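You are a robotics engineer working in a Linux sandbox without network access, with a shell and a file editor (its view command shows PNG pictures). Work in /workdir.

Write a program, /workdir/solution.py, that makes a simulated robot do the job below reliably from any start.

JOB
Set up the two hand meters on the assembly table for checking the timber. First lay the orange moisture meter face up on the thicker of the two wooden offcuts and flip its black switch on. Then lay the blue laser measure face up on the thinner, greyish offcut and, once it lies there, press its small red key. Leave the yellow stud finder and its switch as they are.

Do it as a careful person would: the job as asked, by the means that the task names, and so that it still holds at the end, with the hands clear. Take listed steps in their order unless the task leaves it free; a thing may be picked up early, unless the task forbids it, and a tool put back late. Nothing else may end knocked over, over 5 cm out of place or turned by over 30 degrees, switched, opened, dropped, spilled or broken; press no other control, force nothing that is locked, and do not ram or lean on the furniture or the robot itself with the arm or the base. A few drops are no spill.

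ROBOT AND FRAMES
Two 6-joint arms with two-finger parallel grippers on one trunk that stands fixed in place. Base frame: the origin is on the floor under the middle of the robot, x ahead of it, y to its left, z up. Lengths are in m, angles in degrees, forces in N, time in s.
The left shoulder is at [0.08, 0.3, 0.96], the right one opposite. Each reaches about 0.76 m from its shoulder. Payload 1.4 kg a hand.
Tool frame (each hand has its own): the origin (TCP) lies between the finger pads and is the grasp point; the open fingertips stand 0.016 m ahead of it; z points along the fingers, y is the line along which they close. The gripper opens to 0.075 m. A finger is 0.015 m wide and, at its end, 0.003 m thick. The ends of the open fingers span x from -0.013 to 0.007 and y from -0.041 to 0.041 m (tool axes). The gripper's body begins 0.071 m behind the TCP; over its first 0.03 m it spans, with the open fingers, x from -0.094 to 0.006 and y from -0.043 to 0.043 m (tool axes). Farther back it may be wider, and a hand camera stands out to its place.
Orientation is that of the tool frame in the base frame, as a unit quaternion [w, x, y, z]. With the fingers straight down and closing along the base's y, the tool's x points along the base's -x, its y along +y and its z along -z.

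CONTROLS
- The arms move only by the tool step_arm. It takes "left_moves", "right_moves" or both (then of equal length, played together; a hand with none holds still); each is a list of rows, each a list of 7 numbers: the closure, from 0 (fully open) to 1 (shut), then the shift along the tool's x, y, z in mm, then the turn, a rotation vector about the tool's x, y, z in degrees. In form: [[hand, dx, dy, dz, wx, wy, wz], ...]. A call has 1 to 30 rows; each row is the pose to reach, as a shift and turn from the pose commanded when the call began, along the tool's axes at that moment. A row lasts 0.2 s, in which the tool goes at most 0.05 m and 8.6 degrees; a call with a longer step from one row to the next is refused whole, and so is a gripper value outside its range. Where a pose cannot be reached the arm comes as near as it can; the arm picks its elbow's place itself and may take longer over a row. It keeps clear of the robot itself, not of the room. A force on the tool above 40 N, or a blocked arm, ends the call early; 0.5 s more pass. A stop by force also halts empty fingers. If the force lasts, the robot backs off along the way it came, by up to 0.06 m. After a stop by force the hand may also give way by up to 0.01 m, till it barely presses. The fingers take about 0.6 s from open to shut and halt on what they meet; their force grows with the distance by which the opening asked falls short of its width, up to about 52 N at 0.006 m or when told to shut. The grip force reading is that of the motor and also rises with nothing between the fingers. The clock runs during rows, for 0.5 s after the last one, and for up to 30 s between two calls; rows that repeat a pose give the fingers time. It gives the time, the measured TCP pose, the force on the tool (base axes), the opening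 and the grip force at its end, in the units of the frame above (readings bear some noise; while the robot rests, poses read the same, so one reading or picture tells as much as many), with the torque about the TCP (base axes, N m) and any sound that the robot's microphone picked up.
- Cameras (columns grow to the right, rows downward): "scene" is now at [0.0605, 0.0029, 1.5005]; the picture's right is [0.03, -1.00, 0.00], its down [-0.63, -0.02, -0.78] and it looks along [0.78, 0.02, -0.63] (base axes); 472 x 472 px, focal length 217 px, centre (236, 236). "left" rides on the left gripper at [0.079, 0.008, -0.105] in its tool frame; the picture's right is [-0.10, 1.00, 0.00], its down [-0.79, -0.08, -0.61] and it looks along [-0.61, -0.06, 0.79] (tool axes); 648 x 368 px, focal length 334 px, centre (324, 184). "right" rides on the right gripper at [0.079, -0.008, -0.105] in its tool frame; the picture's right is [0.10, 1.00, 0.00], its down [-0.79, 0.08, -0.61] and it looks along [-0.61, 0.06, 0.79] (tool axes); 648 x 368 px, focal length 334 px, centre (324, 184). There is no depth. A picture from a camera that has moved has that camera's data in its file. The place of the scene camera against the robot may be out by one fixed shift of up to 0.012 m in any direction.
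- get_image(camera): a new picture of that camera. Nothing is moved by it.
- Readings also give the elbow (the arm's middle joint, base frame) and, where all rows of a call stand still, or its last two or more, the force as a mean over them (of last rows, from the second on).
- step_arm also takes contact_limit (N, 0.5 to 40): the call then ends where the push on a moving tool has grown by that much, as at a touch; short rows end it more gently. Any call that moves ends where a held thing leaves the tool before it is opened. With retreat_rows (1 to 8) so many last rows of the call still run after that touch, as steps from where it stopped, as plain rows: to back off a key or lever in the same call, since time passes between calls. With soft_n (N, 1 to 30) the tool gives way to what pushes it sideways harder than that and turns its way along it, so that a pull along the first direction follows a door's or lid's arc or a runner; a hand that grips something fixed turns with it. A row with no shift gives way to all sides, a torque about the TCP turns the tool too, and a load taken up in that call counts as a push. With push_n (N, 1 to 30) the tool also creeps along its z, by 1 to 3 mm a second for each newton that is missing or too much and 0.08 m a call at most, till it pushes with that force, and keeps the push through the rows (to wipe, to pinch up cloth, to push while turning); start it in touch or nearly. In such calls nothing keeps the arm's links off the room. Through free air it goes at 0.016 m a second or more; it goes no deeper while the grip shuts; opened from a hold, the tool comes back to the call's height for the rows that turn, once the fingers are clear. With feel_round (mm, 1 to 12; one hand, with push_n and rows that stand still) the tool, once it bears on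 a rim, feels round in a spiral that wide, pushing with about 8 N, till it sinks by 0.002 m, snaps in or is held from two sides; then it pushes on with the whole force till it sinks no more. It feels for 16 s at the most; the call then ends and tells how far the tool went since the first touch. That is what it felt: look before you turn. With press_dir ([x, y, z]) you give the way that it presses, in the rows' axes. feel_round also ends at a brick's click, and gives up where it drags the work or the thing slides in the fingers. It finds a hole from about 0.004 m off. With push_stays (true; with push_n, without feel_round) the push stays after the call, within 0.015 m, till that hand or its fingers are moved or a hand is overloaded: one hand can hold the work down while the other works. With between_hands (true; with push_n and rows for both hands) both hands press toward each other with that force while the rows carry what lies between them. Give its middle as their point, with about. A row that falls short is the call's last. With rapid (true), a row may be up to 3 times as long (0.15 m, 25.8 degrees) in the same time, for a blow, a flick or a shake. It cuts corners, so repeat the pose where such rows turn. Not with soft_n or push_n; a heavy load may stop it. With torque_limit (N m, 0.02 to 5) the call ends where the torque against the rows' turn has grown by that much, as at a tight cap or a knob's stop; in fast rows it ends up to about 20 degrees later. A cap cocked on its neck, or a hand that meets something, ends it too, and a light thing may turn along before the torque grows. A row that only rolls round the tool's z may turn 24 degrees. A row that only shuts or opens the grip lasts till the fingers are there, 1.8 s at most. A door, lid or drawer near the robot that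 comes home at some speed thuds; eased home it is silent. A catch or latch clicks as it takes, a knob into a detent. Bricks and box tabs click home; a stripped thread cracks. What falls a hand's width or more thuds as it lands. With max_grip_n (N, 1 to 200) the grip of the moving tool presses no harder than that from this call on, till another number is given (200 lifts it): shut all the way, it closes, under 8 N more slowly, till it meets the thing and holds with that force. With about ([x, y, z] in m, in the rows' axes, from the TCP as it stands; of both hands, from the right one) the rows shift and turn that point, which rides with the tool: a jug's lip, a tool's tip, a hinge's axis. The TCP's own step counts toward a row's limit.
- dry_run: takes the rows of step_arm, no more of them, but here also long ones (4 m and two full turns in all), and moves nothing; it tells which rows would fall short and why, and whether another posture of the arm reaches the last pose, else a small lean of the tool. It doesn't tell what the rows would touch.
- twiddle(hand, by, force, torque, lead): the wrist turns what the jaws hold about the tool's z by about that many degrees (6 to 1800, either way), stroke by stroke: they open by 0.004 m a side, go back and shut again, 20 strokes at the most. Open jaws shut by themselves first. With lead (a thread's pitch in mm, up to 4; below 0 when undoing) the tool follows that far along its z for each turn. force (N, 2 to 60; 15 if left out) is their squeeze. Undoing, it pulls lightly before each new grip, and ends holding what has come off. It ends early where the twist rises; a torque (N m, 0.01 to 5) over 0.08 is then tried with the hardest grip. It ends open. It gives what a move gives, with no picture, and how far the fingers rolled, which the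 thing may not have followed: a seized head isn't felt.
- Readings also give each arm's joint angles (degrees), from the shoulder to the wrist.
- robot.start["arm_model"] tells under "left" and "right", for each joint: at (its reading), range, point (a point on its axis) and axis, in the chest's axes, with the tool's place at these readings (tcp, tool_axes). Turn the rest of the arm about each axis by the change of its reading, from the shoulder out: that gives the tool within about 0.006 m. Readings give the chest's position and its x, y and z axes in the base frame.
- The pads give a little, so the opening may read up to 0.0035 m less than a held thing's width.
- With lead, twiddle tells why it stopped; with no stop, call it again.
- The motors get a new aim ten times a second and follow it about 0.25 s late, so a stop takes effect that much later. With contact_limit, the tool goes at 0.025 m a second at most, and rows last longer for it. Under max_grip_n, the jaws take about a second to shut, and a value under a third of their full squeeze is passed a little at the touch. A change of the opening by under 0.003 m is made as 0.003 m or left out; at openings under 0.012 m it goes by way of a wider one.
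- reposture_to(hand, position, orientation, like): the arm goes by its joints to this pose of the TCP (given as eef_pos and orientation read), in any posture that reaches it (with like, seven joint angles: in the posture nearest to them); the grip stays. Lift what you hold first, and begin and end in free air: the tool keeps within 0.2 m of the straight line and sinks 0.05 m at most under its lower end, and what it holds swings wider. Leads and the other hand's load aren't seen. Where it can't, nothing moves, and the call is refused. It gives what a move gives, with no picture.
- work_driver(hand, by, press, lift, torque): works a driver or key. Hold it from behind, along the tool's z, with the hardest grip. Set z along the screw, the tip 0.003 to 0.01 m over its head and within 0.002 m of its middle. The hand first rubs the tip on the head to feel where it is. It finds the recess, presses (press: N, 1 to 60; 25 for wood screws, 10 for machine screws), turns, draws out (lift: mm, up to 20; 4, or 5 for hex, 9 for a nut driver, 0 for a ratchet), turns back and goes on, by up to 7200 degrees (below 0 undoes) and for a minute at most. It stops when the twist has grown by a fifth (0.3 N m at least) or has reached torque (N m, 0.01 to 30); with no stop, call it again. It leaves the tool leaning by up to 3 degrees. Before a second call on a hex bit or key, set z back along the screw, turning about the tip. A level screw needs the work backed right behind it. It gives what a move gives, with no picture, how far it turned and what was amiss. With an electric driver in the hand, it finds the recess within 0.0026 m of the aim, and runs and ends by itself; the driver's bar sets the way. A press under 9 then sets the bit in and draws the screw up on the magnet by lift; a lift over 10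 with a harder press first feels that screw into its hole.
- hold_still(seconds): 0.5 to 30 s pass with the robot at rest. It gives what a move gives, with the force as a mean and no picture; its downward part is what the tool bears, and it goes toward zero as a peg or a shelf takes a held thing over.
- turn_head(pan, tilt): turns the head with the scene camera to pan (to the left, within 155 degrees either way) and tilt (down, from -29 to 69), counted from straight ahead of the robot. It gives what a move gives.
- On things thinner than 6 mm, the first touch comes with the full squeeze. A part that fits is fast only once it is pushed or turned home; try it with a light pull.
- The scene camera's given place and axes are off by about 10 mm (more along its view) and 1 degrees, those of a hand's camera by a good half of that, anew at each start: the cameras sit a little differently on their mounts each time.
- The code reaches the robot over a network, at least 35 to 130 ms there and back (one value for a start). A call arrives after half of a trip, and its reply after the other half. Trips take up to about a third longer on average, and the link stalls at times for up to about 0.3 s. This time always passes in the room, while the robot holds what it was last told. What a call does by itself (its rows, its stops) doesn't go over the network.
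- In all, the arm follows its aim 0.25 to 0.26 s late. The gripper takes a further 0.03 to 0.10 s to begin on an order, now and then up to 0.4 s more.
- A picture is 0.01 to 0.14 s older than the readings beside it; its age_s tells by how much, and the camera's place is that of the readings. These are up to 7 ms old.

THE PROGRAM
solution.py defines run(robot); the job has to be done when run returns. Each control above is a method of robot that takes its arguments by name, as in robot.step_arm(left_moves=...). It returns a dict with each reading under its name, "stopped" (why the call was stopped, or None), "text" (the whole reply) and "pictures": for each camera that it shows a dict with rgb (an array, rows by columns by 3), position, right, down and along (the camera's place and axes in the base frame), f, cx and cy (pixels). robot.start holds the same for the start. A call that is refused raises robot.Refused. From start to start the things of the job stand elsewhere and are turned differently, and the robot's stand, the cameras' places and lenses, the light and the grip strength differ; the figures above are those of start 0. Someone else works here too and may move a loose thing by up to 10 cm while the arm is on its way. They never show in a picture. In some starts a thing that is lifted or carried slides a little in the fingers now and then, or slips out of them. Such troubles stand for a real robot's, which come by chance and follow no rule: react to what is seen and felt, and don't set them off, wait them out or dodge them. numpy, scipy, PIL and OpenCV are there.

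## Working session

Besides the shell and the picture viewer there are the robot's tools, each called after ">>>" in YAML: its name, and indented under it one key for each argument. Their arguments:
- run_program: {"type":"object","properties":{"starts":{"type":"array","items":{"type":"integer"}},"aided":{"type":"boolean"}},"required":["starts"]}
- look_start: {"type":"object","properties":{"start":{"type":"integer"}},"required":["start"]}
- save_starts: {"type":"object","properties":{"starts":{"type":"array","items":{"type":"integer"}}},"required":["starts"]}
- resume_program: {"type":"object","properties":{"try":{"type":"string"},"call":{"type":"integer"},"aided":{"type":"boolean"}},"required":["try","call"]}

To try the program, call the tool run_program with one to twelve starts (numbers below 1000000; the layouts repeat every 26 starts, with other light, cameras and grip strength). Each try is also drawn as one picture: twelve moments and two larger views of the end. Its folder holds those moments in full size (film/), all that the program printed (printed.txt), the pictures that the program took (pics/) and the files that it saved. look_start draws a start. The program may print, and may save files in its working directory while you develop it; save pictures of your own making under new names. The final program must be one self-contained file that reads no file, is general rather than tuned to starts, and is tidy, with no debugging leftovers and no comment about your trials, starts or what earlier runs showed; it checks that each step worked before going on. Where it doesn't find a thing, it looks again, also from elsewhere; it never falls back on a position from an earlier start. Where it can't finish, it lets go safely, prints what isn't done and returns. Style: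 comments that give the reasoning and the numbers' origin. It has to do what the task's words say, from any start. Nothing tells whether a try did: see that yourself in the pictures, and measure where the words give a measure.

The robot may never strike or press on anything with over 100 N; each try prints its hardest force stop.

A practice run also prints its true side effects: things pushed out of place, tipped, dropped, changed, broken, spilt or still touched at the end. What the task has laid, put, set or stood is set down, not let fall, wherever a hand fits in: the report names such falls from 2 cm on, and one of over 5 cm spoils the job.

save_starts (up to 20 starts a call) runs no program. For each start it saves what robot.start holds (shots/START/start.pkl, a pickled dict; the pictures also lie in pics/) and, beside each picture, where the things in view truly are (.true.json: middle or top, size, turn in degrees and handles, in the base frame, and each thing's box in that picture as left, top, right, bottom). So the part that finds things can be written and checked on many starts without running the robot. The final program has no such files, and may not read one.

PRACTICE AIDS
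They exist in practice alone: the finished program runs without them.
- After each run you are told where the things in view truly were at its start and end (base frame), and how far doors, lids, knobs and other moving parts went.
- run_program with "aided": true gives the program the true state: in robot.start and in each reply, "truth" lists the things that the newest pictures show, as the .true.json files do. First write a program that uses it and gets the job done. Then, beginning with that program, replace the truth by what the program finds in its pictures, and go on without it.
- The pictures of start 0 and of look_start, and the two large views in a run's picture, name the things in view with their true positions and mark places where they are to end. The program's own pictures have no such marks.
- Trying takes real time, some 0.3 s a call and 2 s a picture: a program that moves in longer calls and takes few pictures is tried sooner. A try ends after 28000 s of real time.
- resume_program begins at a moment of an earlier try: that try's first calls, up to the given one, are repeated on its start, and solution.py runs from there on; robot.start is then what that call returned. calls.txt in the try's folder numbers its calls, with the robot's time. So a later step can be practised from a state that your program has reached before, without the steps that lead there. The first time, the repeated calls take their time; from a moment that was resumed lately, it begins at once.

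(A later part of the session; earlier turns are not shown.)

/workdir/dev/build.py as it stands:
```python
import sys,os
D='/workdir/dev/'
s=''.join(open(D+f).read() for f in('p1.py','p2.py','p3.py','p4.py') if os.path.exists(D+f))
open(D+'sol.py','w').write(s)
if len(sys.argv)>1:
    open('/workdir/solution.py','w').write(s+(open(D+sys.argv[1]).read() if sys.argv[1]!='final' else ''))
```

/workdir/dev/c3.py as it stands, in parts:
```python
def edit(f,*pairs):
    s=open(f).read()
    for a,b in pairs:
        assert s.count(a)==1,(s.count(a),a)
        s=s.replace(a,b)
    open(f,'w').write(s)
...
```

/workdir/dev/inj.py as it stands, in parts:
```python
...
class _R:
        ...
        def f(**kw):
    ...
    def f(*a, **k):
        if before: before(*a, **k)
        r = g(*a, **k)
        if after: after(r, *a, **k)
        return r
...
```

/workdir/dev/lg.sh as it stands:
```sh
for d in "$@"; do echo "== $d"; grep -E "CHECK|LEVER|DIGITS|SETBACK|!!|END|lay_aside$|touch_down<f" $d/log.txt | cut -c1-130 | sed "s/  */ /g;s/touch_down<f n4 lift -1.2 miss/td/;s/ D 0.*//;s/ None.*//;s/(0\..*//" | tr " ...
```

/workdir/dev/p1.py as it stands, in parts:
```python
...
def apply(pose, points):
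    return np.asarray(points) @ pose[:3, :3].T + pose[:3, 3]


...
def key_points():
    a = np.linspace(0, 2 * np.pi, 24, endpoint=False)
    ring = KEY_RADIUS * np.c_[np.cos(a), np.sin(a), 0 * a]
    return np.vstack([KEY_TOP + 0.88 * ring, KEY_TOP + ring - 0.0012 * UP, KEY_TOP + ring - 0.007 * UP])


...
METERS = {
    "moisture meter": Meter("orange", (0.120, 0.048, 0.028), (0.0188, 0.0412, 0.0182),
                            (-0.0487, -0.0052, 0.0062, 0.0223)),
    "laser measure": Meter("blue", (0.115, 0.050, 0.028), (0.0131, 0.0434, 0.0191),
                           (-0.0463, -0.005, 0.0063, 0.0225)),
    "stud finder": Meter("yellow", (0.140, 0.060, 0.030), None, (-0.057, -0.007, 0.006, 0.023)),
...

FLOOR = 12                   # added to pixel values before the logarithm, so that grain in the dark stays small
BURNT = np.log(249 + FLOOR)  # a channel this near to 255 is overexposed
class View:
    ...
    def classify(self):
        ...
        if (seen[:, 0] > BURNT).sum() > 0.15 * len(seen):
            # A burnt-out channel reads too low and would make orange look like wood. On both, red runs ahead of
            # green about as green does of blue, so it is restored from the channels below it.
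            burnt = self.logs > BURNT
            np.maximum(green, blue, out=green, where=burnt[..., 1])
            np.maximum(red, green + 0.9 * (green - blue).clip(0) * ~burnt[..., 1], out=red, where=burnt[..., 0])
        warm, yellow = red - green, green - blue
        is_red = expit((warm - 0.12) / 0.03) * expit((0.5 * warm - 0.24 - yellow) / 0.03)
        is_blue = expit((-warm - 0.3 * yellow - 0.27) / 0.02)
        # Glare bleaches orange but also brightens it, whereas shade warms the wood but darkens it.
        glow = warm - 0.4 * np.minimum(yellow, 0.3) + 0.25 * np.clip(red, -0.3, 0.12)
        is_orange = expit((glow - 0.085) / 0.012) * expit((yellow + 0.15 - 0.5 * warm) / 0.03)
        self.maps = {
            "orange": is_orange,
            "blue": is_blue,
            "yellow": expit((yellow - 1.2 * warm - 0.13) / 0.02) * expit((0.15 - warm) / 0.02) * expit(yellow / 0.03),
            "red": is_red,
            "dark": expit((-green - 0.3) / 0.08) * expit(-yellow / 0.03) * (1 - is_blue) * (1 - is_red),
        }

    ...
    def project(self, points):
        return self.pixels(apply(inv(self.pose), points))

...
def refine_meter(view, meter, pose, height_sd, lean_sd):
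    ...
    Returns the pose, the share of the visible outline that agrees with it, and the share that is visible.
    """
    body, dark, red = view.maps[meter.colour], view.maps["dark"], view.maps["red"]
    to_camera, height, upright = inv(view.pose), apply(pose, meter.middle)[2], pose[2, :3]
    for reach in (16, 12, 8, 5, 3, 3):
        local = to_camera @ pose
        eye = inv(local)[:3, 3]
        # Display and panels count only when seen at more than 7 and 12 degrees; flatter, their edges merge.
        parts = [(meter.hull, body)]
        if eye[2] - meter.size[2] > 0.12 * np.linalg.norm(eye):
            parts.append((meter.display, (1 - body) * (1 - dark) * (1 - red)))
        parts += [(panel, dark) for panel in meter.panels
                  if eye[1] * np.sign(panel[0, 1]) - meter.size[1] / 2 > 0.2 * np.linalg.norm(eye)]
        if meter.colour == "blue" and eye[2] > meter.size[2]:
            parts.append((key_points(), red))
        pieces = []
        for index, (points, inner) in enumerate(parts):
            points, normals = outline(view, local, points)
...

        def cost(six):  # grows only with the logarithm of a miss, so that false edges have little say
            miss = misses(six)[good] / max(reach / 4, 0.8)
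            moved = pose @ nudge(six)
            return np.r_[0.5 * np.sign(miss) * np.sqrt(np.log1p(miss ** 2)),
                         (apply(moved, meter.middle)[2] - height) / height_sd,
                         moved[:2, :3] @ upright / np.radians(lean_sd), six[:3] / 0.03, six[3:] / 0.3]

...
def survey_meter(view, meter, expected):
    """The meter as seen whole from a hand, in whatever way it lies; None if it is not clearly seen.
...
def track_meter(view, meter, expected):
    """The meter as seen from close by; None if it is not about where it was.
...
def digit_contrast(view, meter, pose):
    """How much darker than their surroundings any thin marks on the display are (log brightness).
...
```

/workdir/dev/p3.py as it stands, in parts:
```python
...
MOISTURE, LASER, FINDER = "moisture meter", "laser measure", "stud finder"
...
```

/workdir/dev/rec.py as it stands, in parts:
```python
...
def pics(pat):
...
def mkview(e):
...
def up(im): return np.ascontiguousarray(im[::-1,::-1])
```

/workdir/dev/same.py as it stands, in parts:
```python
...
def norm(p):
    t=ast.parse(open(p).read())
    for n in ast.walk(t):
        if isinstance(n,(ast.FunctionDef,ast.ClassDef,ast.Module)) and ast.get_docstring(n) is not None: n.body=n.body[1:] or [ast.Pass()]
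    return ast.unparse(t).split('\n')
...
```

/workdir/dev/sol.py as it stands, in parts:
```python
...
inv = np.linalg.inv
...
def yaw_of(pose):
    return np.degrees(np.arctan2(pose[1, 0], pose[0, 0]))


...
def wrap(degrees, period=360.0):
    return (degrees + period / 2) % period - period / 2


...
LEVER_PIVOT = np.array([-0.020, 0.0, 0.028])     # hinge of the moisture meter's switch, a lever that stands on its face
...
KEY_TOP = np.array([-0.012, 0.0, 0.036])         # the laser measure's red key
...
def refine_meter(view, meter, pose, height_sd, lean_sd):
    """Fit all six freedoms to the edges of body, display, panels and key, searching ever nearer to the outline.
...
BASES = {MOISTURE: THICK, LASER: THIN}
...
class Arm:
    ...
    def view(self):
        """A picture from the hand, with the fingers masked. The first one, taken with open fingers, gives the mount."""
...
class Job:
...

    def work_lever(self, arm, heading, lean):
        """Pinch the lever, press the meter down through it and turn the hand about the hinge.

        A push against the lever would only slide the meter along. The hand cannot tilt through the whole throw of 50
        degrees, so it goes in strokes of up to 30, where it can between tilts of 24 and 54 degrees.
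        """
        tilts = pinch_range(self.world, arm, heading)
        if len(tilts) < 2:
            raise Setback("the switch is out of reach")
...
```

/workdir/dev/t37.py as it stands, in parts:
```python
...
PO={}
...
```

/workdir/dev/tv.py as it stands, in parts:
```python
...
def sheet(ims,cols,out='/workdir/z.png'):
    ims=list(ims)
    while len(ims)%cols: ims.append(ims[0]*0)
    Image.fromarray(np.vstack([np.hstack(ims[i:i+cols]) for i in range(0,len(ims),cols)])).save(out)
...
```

```bash
cd /workdir && sh dev/lg.sh runs/029_*; awk '/>> press_key/{p=1} p' runs/029_start236/log.txt | grep -vE "^   [a-z]{4}|follow q|park" | sed 's/  */ /g' | cut -c1-120 | head -60; grep -h "offcut q" runs/029_start24[01]/log.txt
```

```text
== runs/029_start234
 CHECK #20 q 0.64 [-0. -1.2] ; #22 r td [ 3.8 2.1 10. ]; LEVER -25.0; LEVER 25.0; CHECK #68 q 0.79 [0.3 4.8] ; #70 l td [-0.7 -0.5 3.7]; !! 86;END cpu 30;
== runs/029_start235
 CHECK #17 q 0.49 [0.7 6. ] ; #21 l td [ 0.5 -1.5 9.6]; #25 l td [-0.7 -0.2 11.9]; #30 l td [ 0.7 -2.4 11. ]; LEVER -25.0; LEVER 25.0;SETBACK #66 the laser measure has been moved ; CHECK #80 q 0.79 [ 0. -0.] ; #82 l td [ 1.2 1. 10.8]; !! 97;END cpu 36;
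== runs/029_start236
 CHECK #15 q 0.71 [ 0.5 -3.6] ; #17 r td [0.9 0.5 7.4]; LEVER -25.0; LEVER 25.0; CHECK #57 q 0.74 [1.6 4.5] ; #59 l td [ 2.4 -2. 10. ]; DIGITS 0.01;SETBACK #79 the key did not take ; DIGITS 0.01; DIGITS 0.00;SETBACK #97 the key did not take ; DIGITS 0.01; !! 111;END cpu 50;
== runs/029_start237
SETBACK #10 the moisture meter has been moved ; CHECK #24 q 0.50 [-0.2 -4.8] ; #28 r td [ 1.5 1.6 12.2]; #32 r td [ 2.6 1.3 11.2]; #36 r td [ 4.3 1.7 11.5]; LEVER -25.0; LEVER 25.0; CHECK #76 q 0.50 [-2.7 11.7] ; #80 l td [ 4.7 -2.2 11.8]; #84 l td [ 5.5 -0.3 11.7]; #88 l td [ 5.8 -1.2 11.6]; !! 104;END cpu 36;
== runs/029_start238
 CHECK #16 q 0.80 [-0. 2.4] ; #18 r td [ 0.8 -0. 4.7]; LEVER -23.0; LEVER 25.0; CHECK #58 q 0.76 [ 0. -0.] ; #60 l td [ 1.3 -1.6 10.8]; !! 76;END cpu 32;
== runs/029_start239
 CHECK #15 q 0.64 [-1.3 -8.3] ; #17 r td [2.2 0.7 6.4]; LEVER -25.0; LEVER 25.0; CHECK #57 q 0.62 [12.6 4. ] ; #59 l td [ 5.4 -2.7 9.5]; !! 75;END cpu 30;
== runs/029_start240
SETBACK #18 the thick offcut is not in sight ; CHECK #29 q 0.77 [ 0. -1.2] ; #31 r td [1.2 1.4 7.4]; LEVER -25.0; LEVER 25.0; CHECK #75 q 0.67 [-4.8 -3.6] ; #77 l td [-0. 1.1 7.2]; !! 97;END cpu 59;
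== runs/029_start241
SETBACK #18 the thick offcut is not in sight ; CHECK #29 q 0.48 [0.5 2.3] ; #33 l td [ 1.4 -2. 7.5]; #38 l td [ 1. -1.3 7.9]; LEVER -25.0; LEVER 21.0; CHECK #91 q 0.78 [ 0.6 -2.3] ; #93 l td [0.4 1.6 4.9]; !! 109;END cpu 46;
== runs/029_start242
 CHECK #15 q 0.60 [0. 2.4] ; #17 r td [ 2.9 0.8 10.4]; LEVER -24.0; LEVER 25.0; CHECK #57 q 0.81 [-0.1 1.2] ; #59 l td [-1.4 -0.8 6.6];SETBACK #71 the laser measure has been moved ; !! 85;END cpu 33;
 >> press_key
 #70 l travel<line_up n3 lift 0.0 miss [ 1.2 0.3 -2.8] D 0.474 gap 74.5
 fit #71 q 0.38 seen 0.80 (0.645 0.310 0.918 y-20 up 0)
 fit #71 q 0.38 seen 0.80 (0.645 0.310 0.918 y-20 up 0)
 look (0.645 0.311 0.920 y-20 up 0) E [-0. 0. 3.5] [-0.2 -1.6 0. ]
 #72 l go<press_key n4 lift 0.0 miss [ 2.5 -1.1 2.3] D 0.487 gap 0.0
 fit #73 q 0.35 seen 0.77 (0.658 0.310 0.914 y-23 up 1)
 fit #73 q 0.34 seen 0.77 (0.659 0.310 0.914 y-23 up 1)
 look (0.658 0.311 0.920 y-23 up 0) E [0. 0. 9.5] [ 0.6 -1.2 -0. ]
 #74 l go<press_key n7 lift 0.0 miss [ 0.4 -0.9 0.4] D 0.488 gap 0.0
 #75 l press_key<f n6 lift -7.0 miss [-0.3 -1.2 0.5] D 0.486 gap 0.0
 #76 l press_key<f n4 lift 0.0 miss [-1.5 -0.3 -1.6] D 0.490 gap 0.0
 #77 l go<withdraw n4 lift 0.0 miss [ 0.3 0.5 -1.6] D 0.477 gap 0.0
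 #78 l travel<come_up n2 lift 0.0 miss [0.3 0.1 1.9] D 0.487 gap 74.9
 fit #79 q 0.72 seen 1.00 (0.643 0.309 0.927 y-20 up 1)
 fit #79 q 0.72 seen 1.00 (0.643 0.309 0.928 y-20 up 1)
 look (0.642 0.307 0.920 y-20 up 0) E [-0. 0. 1.6] [ 0.2 -1.3 0. ]
 DIGITS 0.01
SETBACK #79 the key did not take 
SURVEY #83 shift [13.3 -6.8 0. ] 
 #84 l travel<come_up n14 lift 0.0 miss [ 3.4 1.7 -0.2] D 0.487 gap 74.9
 fit #85 q 0.73 seen 1.00 (0.641 0.308 0.919 y-20 up 1)
 fit #85 q 0.73 seen 1.00 (0.641 0.308 0.919 y-20 up 1)
 look (0.643 0.307 0.920 y-20 up 0) E [-0. 0. 1.6] [-0.1 -1.8 -0. ]
 >> press_key
 DIGITS 0.01
 #86 l travel<line_up n3 lift 0.0 miss [ 1.7 -0.2 2.1] D 0.492 gap 74.9
 fit #87 q 0.54 seen 0.78 (0.646 0.310 0.918 y-20 up 1)
 fit #87 q 0.54 seen 0.78 (0.646 0.310 0.918 y-20 up 1)
 look (0.645 0.311 0.920 y-20 up 0) E [0. 0. 4.3] [ 0. -1.4 -0. ]
 #88 l go<line_up n1 lift 0.0 miss [ 0.5 -1.2 -0.3] D 0.491 gap 74.9
 fit #89 q 0.60 seen 0.80 (0.650 0.310 0.917 y-22 up 1)
 fit #89 q 0.60 seen 0.80 (0.650 0.310 0.917 y-22 up 1)
 look (0.649 0.310 0.920 y-22 up 0) E [-0. -0. 7.6] [ 0.1 -0.7 -0. ]
 #90 l go<press_key n4 lift 0.0 miss [-0.9 -0.3 -0.7] D 0.502 gap 0.0
 fit #91 q 0.37 seen 0.69 (0.652 0.311 0.919 y-22 up 1)
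 fit #91 q 0.43 seen 0.68 (0.646 0.312 0.922 y-22 up 0)
 look (0.652 0.311 0.920 y-22 up 0) E [-0. 0. 8.2] [ 0.2 -1.4 -0. ]
 #92 l go<press_key n5 lift 0.0 miss [ 1.2 -0.7 0.8] D 0.503 gap 0.0
 #93 l press_key<f n6 lift -7.0 miss [-0.8 -0.6 -0.3] D 0.501 gap 0.0
 #94 l press_key<f n4 lift 0.0 miss [-1.5 -0.3 -3.6] D 0.504 gap 0.0
 #95 l go<withdraw n4 lift 0.0 miss [-0.8 0.9 -1. ] D 0.495 gap 0.0
 #96 l travel<come_up n2 lift 0.0 miss [-2.3 -0.1 -0.3] D 0.483 gap 74.9
 fit #97 q 0.73 seen 1.00 (0.636 0.308 0.926 y-20 up 0)
 fit #97 q 0.73 seen 1.00 (0.636 0.308 0.926 y-20 up 0)
 look (0.636 0.307 0.920 y-20 up 0) E [0. 0. 2.2] [ 0. -1.3 -0. ]
 DIGITS 0.00
SETBACK #97 the key did not take 
SURVEY #101 shift [ 9.3 -7.1 0. ] 
 #102 l travel<come_up n14 lift 0.0 miss [ 3.7 -0.1 -0.9] D 0.478 gap 74.9
 fit #103 q 0.72 seen 1.00 (0.635 0.309 0.920 y-19 up 1)
 fit #103 q 0.72 seen 1.00 (0.635 0.309 0.920 y-19 up 1)
 look (0.636 0.308 0.920 y-19 up 0) E [-0. 0. 1.5] [-0.1 -1.9 -0. ]
 >> press_key
 DIGITS 0.01
 #104 l travel<line_up n3 lift 0.0 miss [ 2.7 -0.4 -0.3] D 0.486 gap 74.9
 fit #105 q 0.52 seen 0.79 (0.643 0.310 0.916 y-21 up 1)
 fit #105 q 0.54 seen 0.79 (0.641 0.310 0.916 y-21 up 1)
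 look (0.642 0.311 0.920 y-21 up 0) E [0. 0. 6.4] [ 0.1 -1.1 -0. ]
 #106 l go<line_up n1 lift 0.0 miss [ 0.4 -0.7 -2.3] D 0.484 gap 74.9
    offcut q 0.52 (0.579 0.294 0.900 y127 up 0)
    offcut q 0.39 (0.581 -0.192 0.900 y2 up 0)
    offcut q 0.39 (0.570 -0.192 0.900 y-178 up 0)
    offcut q 0.37 (0.579 -0.194 0.900 y1 up 0)
    offcut q 0.43 (0.564 -0.193 0.900 y1 up 0)
    offcut q 0.16 (0.562 -0.187 0.900 y1 up 0)
    offcut q 0.28 (0.579 0.289 0.900 y127 up 0)
    offcut q 0.20 (0.560 -0.183 0.900 y0 up 0)
    offcut q 0.19 (0.567 -0.189 0.900 y-1 up 0)
    offcut q 0.75 (0.669 0.370 0.900 y15 up 0)
    offcut q 0.39 (0.669 -0.034 0.900 y168 up 0)
    offcut q 0.38 (0.672 -0.039 0.900 y168 up 0)
    offcut q 0.38 (0.656 -0.030 0.900 y166 up 0)
    offcut q 0.42 (0.665 -0.033 0.900 y168 up 0)
```

```bash
cd /workdir/dev && cat t40.py t42.py
```

```text
from rec import *
pat=sys.argv[1];ns=[int(x) for x in sys.argv[2:]]
ims=[]
for e in pics(pat):
    if e['n'] in ns:
        im=up(e['pic']['rgb']).copy() if e['cam']!='scene' else cv2.resize(e['pic']['rgb'][150:334,74:398],None,fx=2,fy=2,interpolation=cv2.INTER_CUBIC)
        cv2.putText(im,'%s %d'%(e['run'][-3:],e['n']),(5,20),0,.7,(255,0,0),2)
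        ims.append(cv2.resize(im,None,fx=.66,fy=.66,interpolation=cv2.INTER_AREA))
sheet(ims,min(3,len(ims)))
from rec import *
def show(run,ns):
    start,R=pickle.load(open(glob.glob('/workdir/runs/'+run)[0]+'/rec.pkl','rb'))
    for n,k,kw,r,st in R:
        if n in ns:
            h='left' if 'left_moves' in kw else 'right'
            print(n,k,np.array(kw.get(h+'_moves',[[0]]))[-1],'\n  ',r[h+'_joint angles'],r[h+'_eef_pos'],r[h+'_ft_force'],[l for l in r['text'].split('\n') if not l.startswith(('left_','right_','chest','head','t:','truth'))][:3])
if __name__=='__main__': show(sys.argv[1],[int(x) for x in sys.argv[2:]])
```

```bash
cd /workdir && awk '/#106/{p=1} p' runs/029_start236/log.txt | grep -vE "^   [a-z]{4}|follow q|park" | sed 's/  */ /g' | cut -c1-120 | head -20; cd dev; python3 - <<'E'
import pickle
st,R=pickle.load(open('/workdir/runs/029_start236/rec.pkl','rb'))
for n,k,kw,r,s in R:
    if 108<=n<=113: print(n,k,[l for l in r['text'].split('\n') if 'heard' in l], r.get('left_eef_pos'), r.get('left_ft_force'))
E
python3 t40.py 029_start236 71 73 79 91 107 109
```

```text
 #106 l go<line_up n1 lift 0.0 miss [ 0.4 -0.7 -2.3] D 0.484 gap 74.9
 fit #107 q 0.52 seen 0.80 (0.642 0.311 0.920 y-21 up 0)
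 fit #107 q 0.51 seen 0.80 (0.641 0.311 0.920 y-21 up 0)
 look (0.642 0.311 0.920 y-21 up 0) E [ 0. -0. 7.] [ 0.2 -0.8 0. ]
 #108 l go<press_key n4 lift 0.0 miss [ 0.1 -0.1 -0.6] D 0.495 gap 0.0
 fit #109 q 0.41 seen 0.69 (0.644 0.311 0.919 y-21 up 0)
 fit #109 q 0.44 seen 0.69 (0.642 0.311 0.920 y-21 up 0)
 look (0.644 0.311 0.920 y-21 up 0) E [0. 0. 7.8] [ 0.1 -1. -0. ]
 #110 l go<press_key n4 lift 0.0 miss [ 0.5 -0.1 3.9] D 0.494 gap 0.0
 !! 111 None ['heard: click']
 #111 l press_key<f n6 lift -7.0 miss [-0.9 -1.6 -0.5] D 0.492 gap 0.0
 #112 l press_key<f n4 lift 0.0 miss [-0.5 -0.3 -3.8] D 0.496 gap 0.0
 #113 l go<withdraw n4 lift 0.0 miss [-1.5 -0.2 -2. ] D 0.486 gap 0.0
 #114 l travel<come_up n3 lift 0.0 miss [-2. -0.6 -2.7] D 0.478 gap 74.9
 fit #115 q 0.72 seen 1.00 (0.630 0.308 0.925 y-20 up 1)
 fit #115 q 0.72 seen 1.00 (0.630 0.308 0.925 y-20 up 1)
 look (0.631 0.307 0.920 y-20 up 0) E [0. 0. 2.1] [ 0.2 -1.6 -0. ]
SURVEY #119 shift [10.7 -7.1 0. ] 
END cpu 50
108 step_arm [] [0.6275, 0.315, 0.9757] [-12.7, -0.3, -3.9]
109 get_image [] None None
110 step_arm [] [0.6303, 0.3152, 0.9675] [4.2, -0.6, 1.5]
111 step_arm ['heard: click'] [0.6288, 0.3137, 0.9601] [2.8, 0.0, 7.7]
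112 step_arm [] [0.6292, 0.315, 0.9658] [-13.5, -1.4, -4.2]
113 step_arm [] [0.585, 0.3156, 1.0193] [6.0, 0.3, 1.6]
```

View /workdir/z.png

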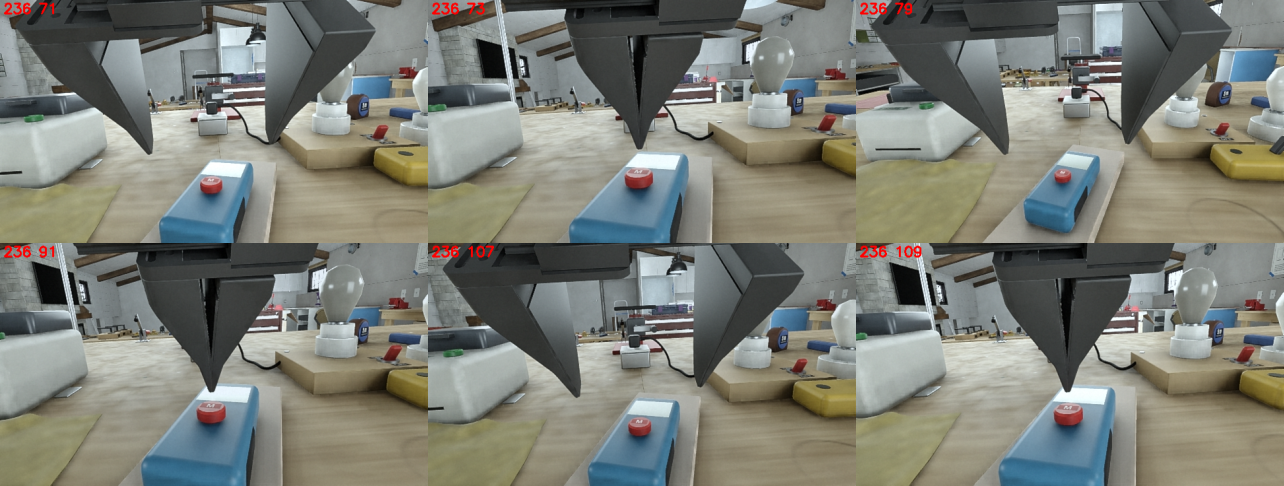

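```bash
cd /workdir/dev && cat > t53.py <<'E'
from rec import *
ims=[]
for e in pics('029_start236'):
    if e['n'] in (103,115):
        v=mkview(e);P=survey_meter(v,METERS[LASER],e['world'][LASER]);print(e['n'],digit_contrast(v,METERS[LASER],P))
        c=v.project(apply(P,METERS[LASER].middle)[None])[0].astype(int)
        ims.append(cv2.resize(up(e['pic']['rgb'][max(c[1]-70,0):max(c[1]-70,0)+150,c[0]-100:c[0]+100]),None,fx=2,fy=2,interpolation=cv2.INTER_CUBIC))
    if e['n'] in (73,):
        v=mkview(e);P=track_meter(v,METERS[LASER],e['world'][LASER]);im=e['pic']['rgb'].copy()
        m=np.dstack([v.maps['red'],v.maps['dark'],v.maps['blue']])
        for X,col in ((P,(255,255,0)),):
            for pts in (METERS[LASER].hull,METERS[LASER].display,key_points()):
                h=cv2.convexHull(v.project(apply(X,pts)).astype(np.int32));cv2.polylines(im,[h],True,col,1)
        ims.append(cv2.resize(up(im[0:150,240:440]),None,fx=2,fy=2,interpolation=cv2.INTER_CUBIC))
        ims.append(cv2.resize(up((m*255).astype(np.uint8)[0:150,240:440]),None,fx=2,fy=2))
sheet(ims,2)
E
python3 t53.py
```

```text
103 0.0055559156
115 0.045742873
```

View /workdir/z.png

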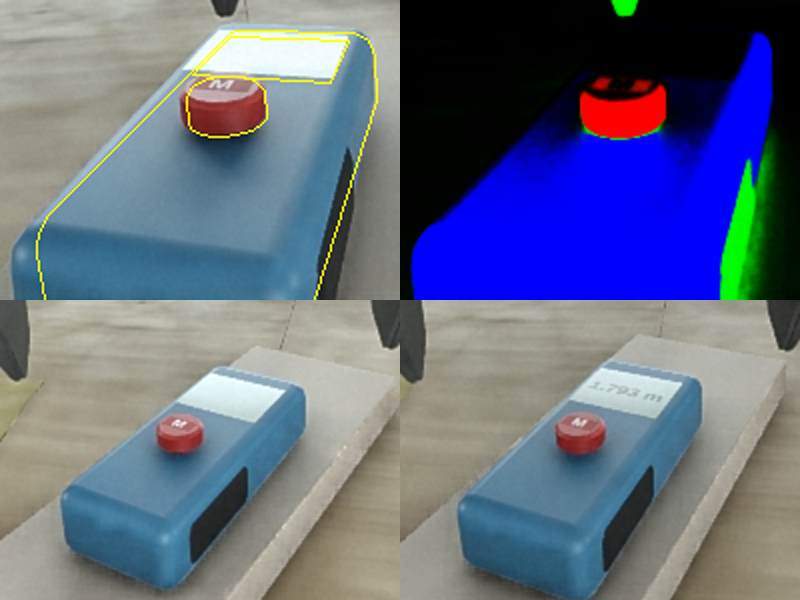

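```bash
cd /workdir/dev && cat > cl.py <<'E'
from rec import *
import sol,os
def build():
    out=[];chain=None
    for e in list(pics('02[2-9]_*'))+list(pics('03*')):
        if e['cam']=='scene' or 'look' not in e['who']: chain=None if e['cam']=='scene' else chain; continue
        a=e['arm']
        if 'come_up' in e['who'][-4:]: chain='new'; continue
        if chain is None: continue
        if chain=='new':
            n=min(BASES,key=lambda n:np.linalg.norm(apply(e['world'][n],METERS[n].middle)-apply(a['pose'],(0,0,.06))))
            chain=dict(n=n,X=e['world'][n],E=inv(a['reading'])@a['pose'])
        kind='key2' if e['who'][-3]=='press_key' else 'key' if 'press_key' in e['who'] else 'lever' if 'work_lever' in e['who'] else 'pick'
        out.append(dict(run=e['run'],n=e['n'],cam=e['cam'],pic={k:e['pic'][k] for k in('rgb','f','cx','cy')},name=chain['n'],X=chain['X'],kind=kind,arm=dict(a,pose=a['reading']@chain['E'])))
    pickle.dump(out,open('close.pkl','wb'))
D=pickle.load(open('close.pkl','rb')) if os.path.exists('close.pkl') else None
def one(k):
    e=D[k];v=mkview(e);m=METERS[e['name']];P,q,seen=sol.refine_meter(v,m,e['X'],0.005,1.2)
    pt=KEY_TOP if e['name']==LASER else LEVER_PIVOT
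    d=apply(inv(v.pose),apply(P,pt))-apply(inv(v.pose),apply(e['X'],pt))
    ray=apply(inv(v.pose),apply(e['X'],pt));ray/=np.linalg.norm(ray)
    return q,d@ray*1000,np.linalg.norm(d-ray*(d@ray))*1000,wrap(yaw_of(P)-yaw_of(e['X']))
def report(R):
    R=np.array(R);ok=(R[:,2]<14)&(np.abs(R[:,1])<40)
    for name in BASES:
        for kind in('pick','lever','key','key2'):
            s=ok&np.array([e['name']==name and e['kind']==kind for e in D])
            if s.any(): print(name[:5],kind,s.sum(),'q',np.percentile(R[s,0],[5,25,50]).round(2),'depth',np.percentile(R[s,1],[0,10,50,90,100]).round(1),'lat',np.percentile(R[s,2],[50,90,100]).round(1),'yaw %.1f'%np.abs(R[s,3]).max())
    print('bad:',*['%s.%d%s:%.0f(q%.2f)'%(D[k]['run'][-3:],D[k]['n'],D[k]['name'][0]+D[k]['kind'][0],R[k,1],R[k,0]) for k in np.flatnonzero(ok&(np.abs(R[:,1])>6.5))])
if __name__=='__main__':
    if D is None or 'b' in sys.argv: build();D=pickle.load(open('close.pkl','rb'))
    from multiprocessing import Pool
    report(Pool(2).map(one,range(len(D))))
E
time python3 cl.py b
```

```text
moist pick 79 q [0.39 0.57 0.73] depth [-18.9  -2.5   0.2   2.3  10.6] lat [ 3.2  7.1 10.2] yaw 13.7
moist lever 35 q [0.55 0.89 0.94] depth [-3.1 -1.   0.4  1.5  2.6] lat [3.  6.1 8.7] yaw 0.9
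laser pick 69 q [0.43 0.55 0.67] depth [-7.1 -2.   0.1  2.6  5.4] lat [3.  5.7 6.9] yaw 4.7
laser key 63 q [0.38 0.58 0.81] depth [-4.1 -2.2 -0.2  3.8 15. ] lat [ 3.   5.7 12.9] yaw 2.9
bad: 219.10mp:-19(q0.07) 230.100lp:-7(q0.55) 234.10mp:11(q0.43) 236.73lk:15(q0.33) 236.105lk:8(q0.52) 242.71lk:7(q0.40)
real	0m30.206s
user	0m48.942s
sys	0m2.102s
```

```bash
cd /workdir/dev && cat > t54.py <<'E'
from cl import *
ims=[]
for key in sys.argv[1:]:
    r,n=key.split('.');e=[e for e in D if e['run'].endswith(r) and e['n']==int(n)][-1]
    v=mkview(e);m=METERS[e['name']];P,q,seen=sol.refine_meter(v,m,e['X'],0.005,1.2)
    red,green,blue=np.moveaxis(v.tone,2,0);warm,yellow=red-green,green-blue
    b=-warm-.3*yellow if e['name']==LASER else 3*(warm-0.4*np.minimum(yellow,0.3)+0.25*np.clip(red,-0.3,0.12))
    im=e['pic']['rgb'].copy()
    for pts in (m.hull,m.display)+((key_points(),) if e['name']==LASER else ()):
        h=cv2.convexHull(v.project(apply(P,pts)).astype(np.int32));cv2.polylines(im,[h],True,(255,255,0),1)
    c=v.project(apply(P,m.middle)[None])[0].astype(int);y0=max(c[1]-90,0);x0=max(c[0]-125,0)
    lv=np.digitize(b,[0.03,.09,.15,.21,.27]);col=np.array([(0,0,0),(90,90,90),(0,160,0),(255,255,0),(255,120,0),(0,0,255)],np.uint8)[lv]
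    ims.append(np.vstack([up(x[y0:y0+180,x0:x0+250]) for x in(im,col)]));print(key,round(q,2))
sheet(ims,len(ims))
E
python3 t54.py 236.73 236.105 242.71 230.100 234.10
```

```text
236.73 0.33
236.105 0.52
242.71 0.4
230.100 0.55
234.10 0.43
```

View /workdir/z.png

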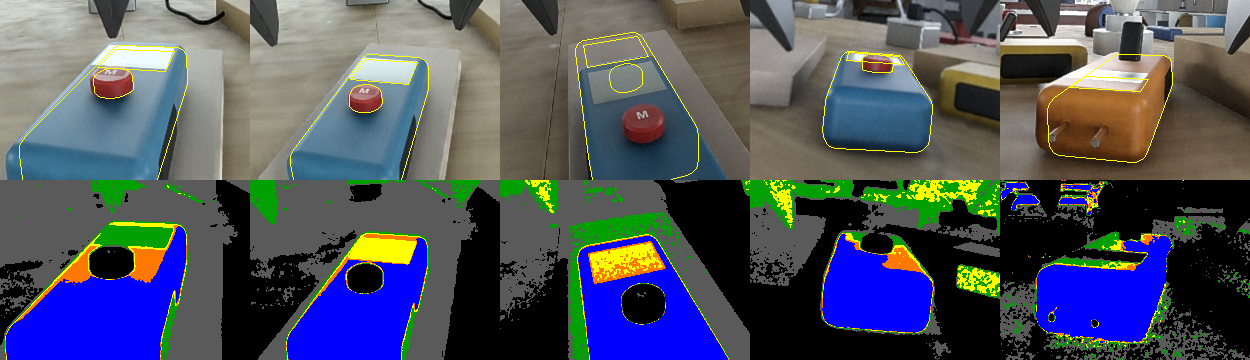

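```bash
cd /workdir/dev && python3 - <<'E'
from c3 import edit
edit('p1.py',
('''        is_blue = expit((-warm - 0.3 * yellow - 0.27) / 0.02)
''','''        cold = -warm - 0.3 * yellow
        is_blue = expit((cold - 0.27) / 0.02)
'''),
('''        is_orange = expit((glow - 0.085) / 0.012) * expit((yellow + 0.15 - 0.5 * warm) / 0.03)
        self.maps = {
            "orange": is_orange,
            "blue": is_blue,
''','''        not_red = expit((yellow + 0.15 - 0.5 * warm) / 0.03)
        self.maps = {
            "orange": expit((glow - 0.085) / 0.012) * not_red,
            "blue": is_blue,
            "pale orange": expit((glow - PO) / 0.012) * not_red,
            "pale blue": expit((cold - PB) / 0.02),
'''),
('''        parts = [(meter.hull, body)]
''','''        parts = [(meter.hull, WB * body + WP * view.maps["pale " + meter.colour])]
'''),
('''        def cost(six):  # grows only with the logarithm of a miss, so that false edges have little say
''','''        def cost(six):  # grows only with the logarithm of a miss, so that false edges have little say
'''),
('''FLOOR = 12 ''','''import os; PO, PB, WB, WP = eval(os.environ.get("PP", "0.04,0.16,0.6,0.6"))
FLOOR = 12 '''))
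E
python3 build.py; for p in 0.04,0.16,0.6,0.6 0.02,0.13,0.6,0.6 0.055,0.19,0.6,0.6; do echo $p; PP=$p python3 cl.py; done
```

```text
0.04,0.16,0.6,0.6
moist pick 79 q [0.43 0.62 0.76] depth [-5.2 -2.2  0.1  2.  10.5] lat [ 3.2  7.5 10.2] yaw 13.2
moist lever 35 q [0.61 0.92 0.94] depth [-3.  -1.1  0.3  1.5  2.6] lat [3.1 6.  8.7] yaw 0.8
laser pick 69 q [0.52 0.67 0.79] depth [-7.2 -2.   0.2  2.1  4.8] lat [3.  5.7 7.2] yaw 1.5
laser key 63 q [0.52 0.71 0.84] depth [-4.4 -2.4 -0.6  1.7  7. ] lat [ 3.   5.7 13. ] yaw 1.3
bad: 230.100lp:-7(q0.65) 234.10mp:10(q0.45) 242.71lk:7(q0.39)
0.02,0.13,0.6,0.6
moist pick 79 q [0.41 0.63 0.76] depth [-5.2 -2.2  0.   2.3 10.5] lat [ 3.3  7.3 10.2] yaw 13.2
moist lever 35 q [0.59 0.9  0.94] depth [-3.1 -1.3  0.3  1.5  2.5] lat [3.1 6.1 8.7] yaw 0.8
laser pick 69 q [0.54 0.68 0.8 ] depth [-7.6 -2.   0.2  2.   4.7] lat [3.  5.7 7.1] yaw 1.4
laser key 63 q [0.54 0.73 0.87] depth [-4.6 -2.4 -0.7  1.5  6.9] lat [ 3.   5.8 13. ] yaw 1.1
bad: 230.100lp:-8(q0.66) 234.10mp:11(q0.43) 242.71lk:7(q0.38)
0.055,0.19,0.6,0.6
moist pick 79 q [0.43 0.61 0.75] depth [-19.7  -2.2   0.2   2.4  15.2] lat [ 3.3  7.4 10.2] yaw 15.2
moist lever 35 q [0.59 0.92 0.94] depth [-3.1 -1.   0.4  1.5  2.6] lat [3.1 6.  8.7] yaw 0.9
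laser pick 69 q [0.46 0.63 0.75] depth [-7.2 -2.   0.2  2.1  5. ] lat [3.  5.7 7. ] yaw 1.5
laser key 63 q [0.46 0.67 0.82] depth [-4.3 -2.3 -0.5  3.2  6.9] lat [ 3.   5.7 12.9] yaw 1.4
bad: 219.10mp:-20(q0.08) 230.100lp:-7(q0.63) 234.10mp:10(q0.45) 234.14mp:15(q0.47) 242.71lk:7(q0.40)
```

```bash
cd /workdir && awk '/LEVER -25/{p=1} /LEVER 21/{print;exit} p' runs/029_start241/log.txt | sed 's/  */ /g' | cut -c1-110 | grep -v fit; cat runs/02[2-9]_*/log.txt | grep LEVER | awk '{print $2}' | sort -n | uniq -c | tr '\n' ' '; grep -E "SETBACK|lay_aside|touch_down<|CHECK|follow q" runs/029_start241/log.txt | sed 's/  */ /g' | cut -c1-100 | head -9
```

```text
 LEVER -25.0 None None
 >> work_lever
 #49 r travel<line_up n7 lift 0.0 miss [ 0.8 -0.9 -2.6] D 0.472 gap 75.1
 look (0.617 -0.040 0.938 y-4 up 0) E [ 0. -0. -4.5] [-3.1 0.4 0. ]
 #51 r go<work_lever n3 lift 0.0 miss [ 1.5 -0.5 -0.9] D 0.428 gap 34.3
 #52 r go<work_lever n4 lift 0.0 miss [ 0.3 -0.1 -1.9] D 0.441 gap 34.3
 #53 grip 6 -> 13.5
 #54 r work_lever<f n3 lift -8.0 miss [-1.6 1.7 -3.4] D 0.441 gap 13.5
 #55 r work_lever<f n6 lift -8.0 miss [-1.7 0.8 -2.6] D 0.496 gap 13.5
 #56 r relax<work_lever n3 lift 0.0 miss [1.7 0.1 3.2] D 0.497 gap 13.5
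 #57 grip 34 -> 34.3
 #58 r go<work_lever n4 lift 0.0 miss [ 0.5 0.1 -4. ] D 0.446 gap 34.3
 #59 grip 6 -> 13.5
 #60 r work_lever<f n3 lift -8.0 miss [-1. -0.6 -4.5] D 0.446 gap 13.5
 #61 r work_lever<f n6 lift -8.0 miss [-1.3 -0.7 -3.7] D 0.499 gap 13.5
 #62 r relax<work_lever n3 lift 0.0 miss [0.1 0.5 3.4] D 0.501 gap 13.5
 #63 grip 34 -> 33.5
 #64 r go<work_lever n4 lift 0.0 miss [ 0.7 0.4 -2.4] D 0.452 gap 33.5
 #65 grip 6 -> 13.5
 #66 r work_lever<f n3 lift -8.0 miss [-0.9 0.4 -4. ] D 0.451 gap 13.5
 #67 r work_lever<f n6 lift -8.0 miss [-0.4 -1.1 -3.6] D 0.504 gap 13.5
 #68 r relax<work_lever n3 lift 0.0 miss [-0.1 0.9 2.9] D 0.504 gap 13.5
 #69 grip 34 -> 34.3
 #70 r go<work_lever n4 lift 0.0 miss [ 0.7 -0.9 -3.6] D 0.456 gap 34.3
 #71 grip 6 -> 13.2
 #72 r work_lever<f n3 lift -8.0 miss [-1.5 -0. -4. ] D 0.456 gap 13.2
 #73 r work_lever<f n5 lift -8.0 miss [ 1.6 -0.8 2.6] D 0.504 gap 13.5
 #74 r relax<work_lever n3 lift 0.0 miss [3.6 1.3 3.8] D 0.506 gap 13.5
 #75 grip 34 -> 34.3
 #76 r go<withdraw n3 lift 0.0 miss [-3. -1.6 -6.3] D 0.497 gap 34.3
 #77 r travel<come_up n6 lift 0.0 miss [-2.8 -0.3 -2.3] D 0.474 gap 74.5
 look (0.626 -0.044 0.938 y-4 up 0) E [ 0. 0. -5.4] [-2.7 -0.1 0. ]
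 LEVER 21.0 None None
     25 -25.0       2 -24.0       1 -23.0       1 9.0       1 20.0       1 21.0       4 24.0      22 25.0 SETBACK #18 the thick offcut is not in sight 
 follow q 0.78 [0. 0.]
 CHECK #29 q 0.48 [0.5 2.3] (0.671 -0.044 0.900 y168 up 0) 
 #33 l touch_down<f n4 lift -1.2 miss [ 1.4 -2. 7.5] D 0.488 gap 47.8
 #38 l touch_down<f n4 lift -1.2 miss [ 1. -1.3 7.9] D 0.500 gap 47.8
 follow q 0.78 [0. 0.]
 follow q 0.58 [0. 0.]
 follow q 0.78 [0. 0.]
 follow q 0.55 [0. 0.]
```

```bash
cd /workdir && grep -E "offcut q|follow q|SURVEY|SETBACK|>> " runs/029_start240/log.txt | sed 's/  */ /g' | cut -c1-70 | tr '\n' ';'; cd dev; python3 - <<'E'
from rec import *
ims=[]
for e in pics('029_start240'):
    if e['cam']=='scene':
        v=mkview(e);c=v.project(np.array([[.59,-.19,.93]]))[0].astype(int)
        im=cv2.resize(e['pic']['rgb'][c[1]-35:c[1]+35,c[0]-35:c[0]+35],None,fx=2.5,fy=2.5,interpolation=cv2.INTER_CUBIC);cv2.putText(im,str(e['n']),(3,15),0,.5,(255,0,0),1);ims.append(im)
sheet(ims,7)
E
```

```text
 offcut q 0.52 (0.579 0.294 0.900 y127 up 0); offcut q 0.39 (0.581 -0.192 0.900 y2 up 0); offcut q 0.39 (0.570 -0.192 0.900 y-178 up 0); offcut q 0.37 (0.579 -0.194 0.900 y1 up 0);SETBACK #18 the thick offcut is not in sight ; follow q 0.64 [0. 0.]; offcut q 0.43 (0.564 -0.193 0.900 y1 up 0);SURVEY #20 shift [0. 0. 0.] ; >> pick; >> touch_down; follow q 0.64 [0. 0.]; follow q 0.32 [0. 0.];SURVEY #38 shift [10.2 -2.6 0. ] ; >> work_lever; follow q 0.63 [0. 0.]; follow q 0.22 [0. 0.]; offcut q 0.16 (0.562 -0.187 0.900 y1 up 0); follow q 0.20 [0. 0.]; offcut q 0.28 (0.579 0.289 0.900 y127 up 0); follow q 0.29 [0. 0.];SURVEY #66 shift [13.1 0. 0. ] ; >> pick; >> touch_down; follow q 0.54 [7.2 5.4]; follow q 0.21 [0. 0.]; offcut q 0.20 (0.560 -0.183 0.900 y0 up 0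); follow q 0.19 [0. 0.]; offcut q 0.19 (0.567 -0.189 0.900 y-1 up 0); follow q 0.27 [0. 0.];SURVEY #89 shift [12. 2.9 0. ] ; >> press_key; follow q 0.71 [0. 0.]; follow q 0.22 [0. 0.];SURVEY #105 shift [15.2 6.7 0. ] ;
```

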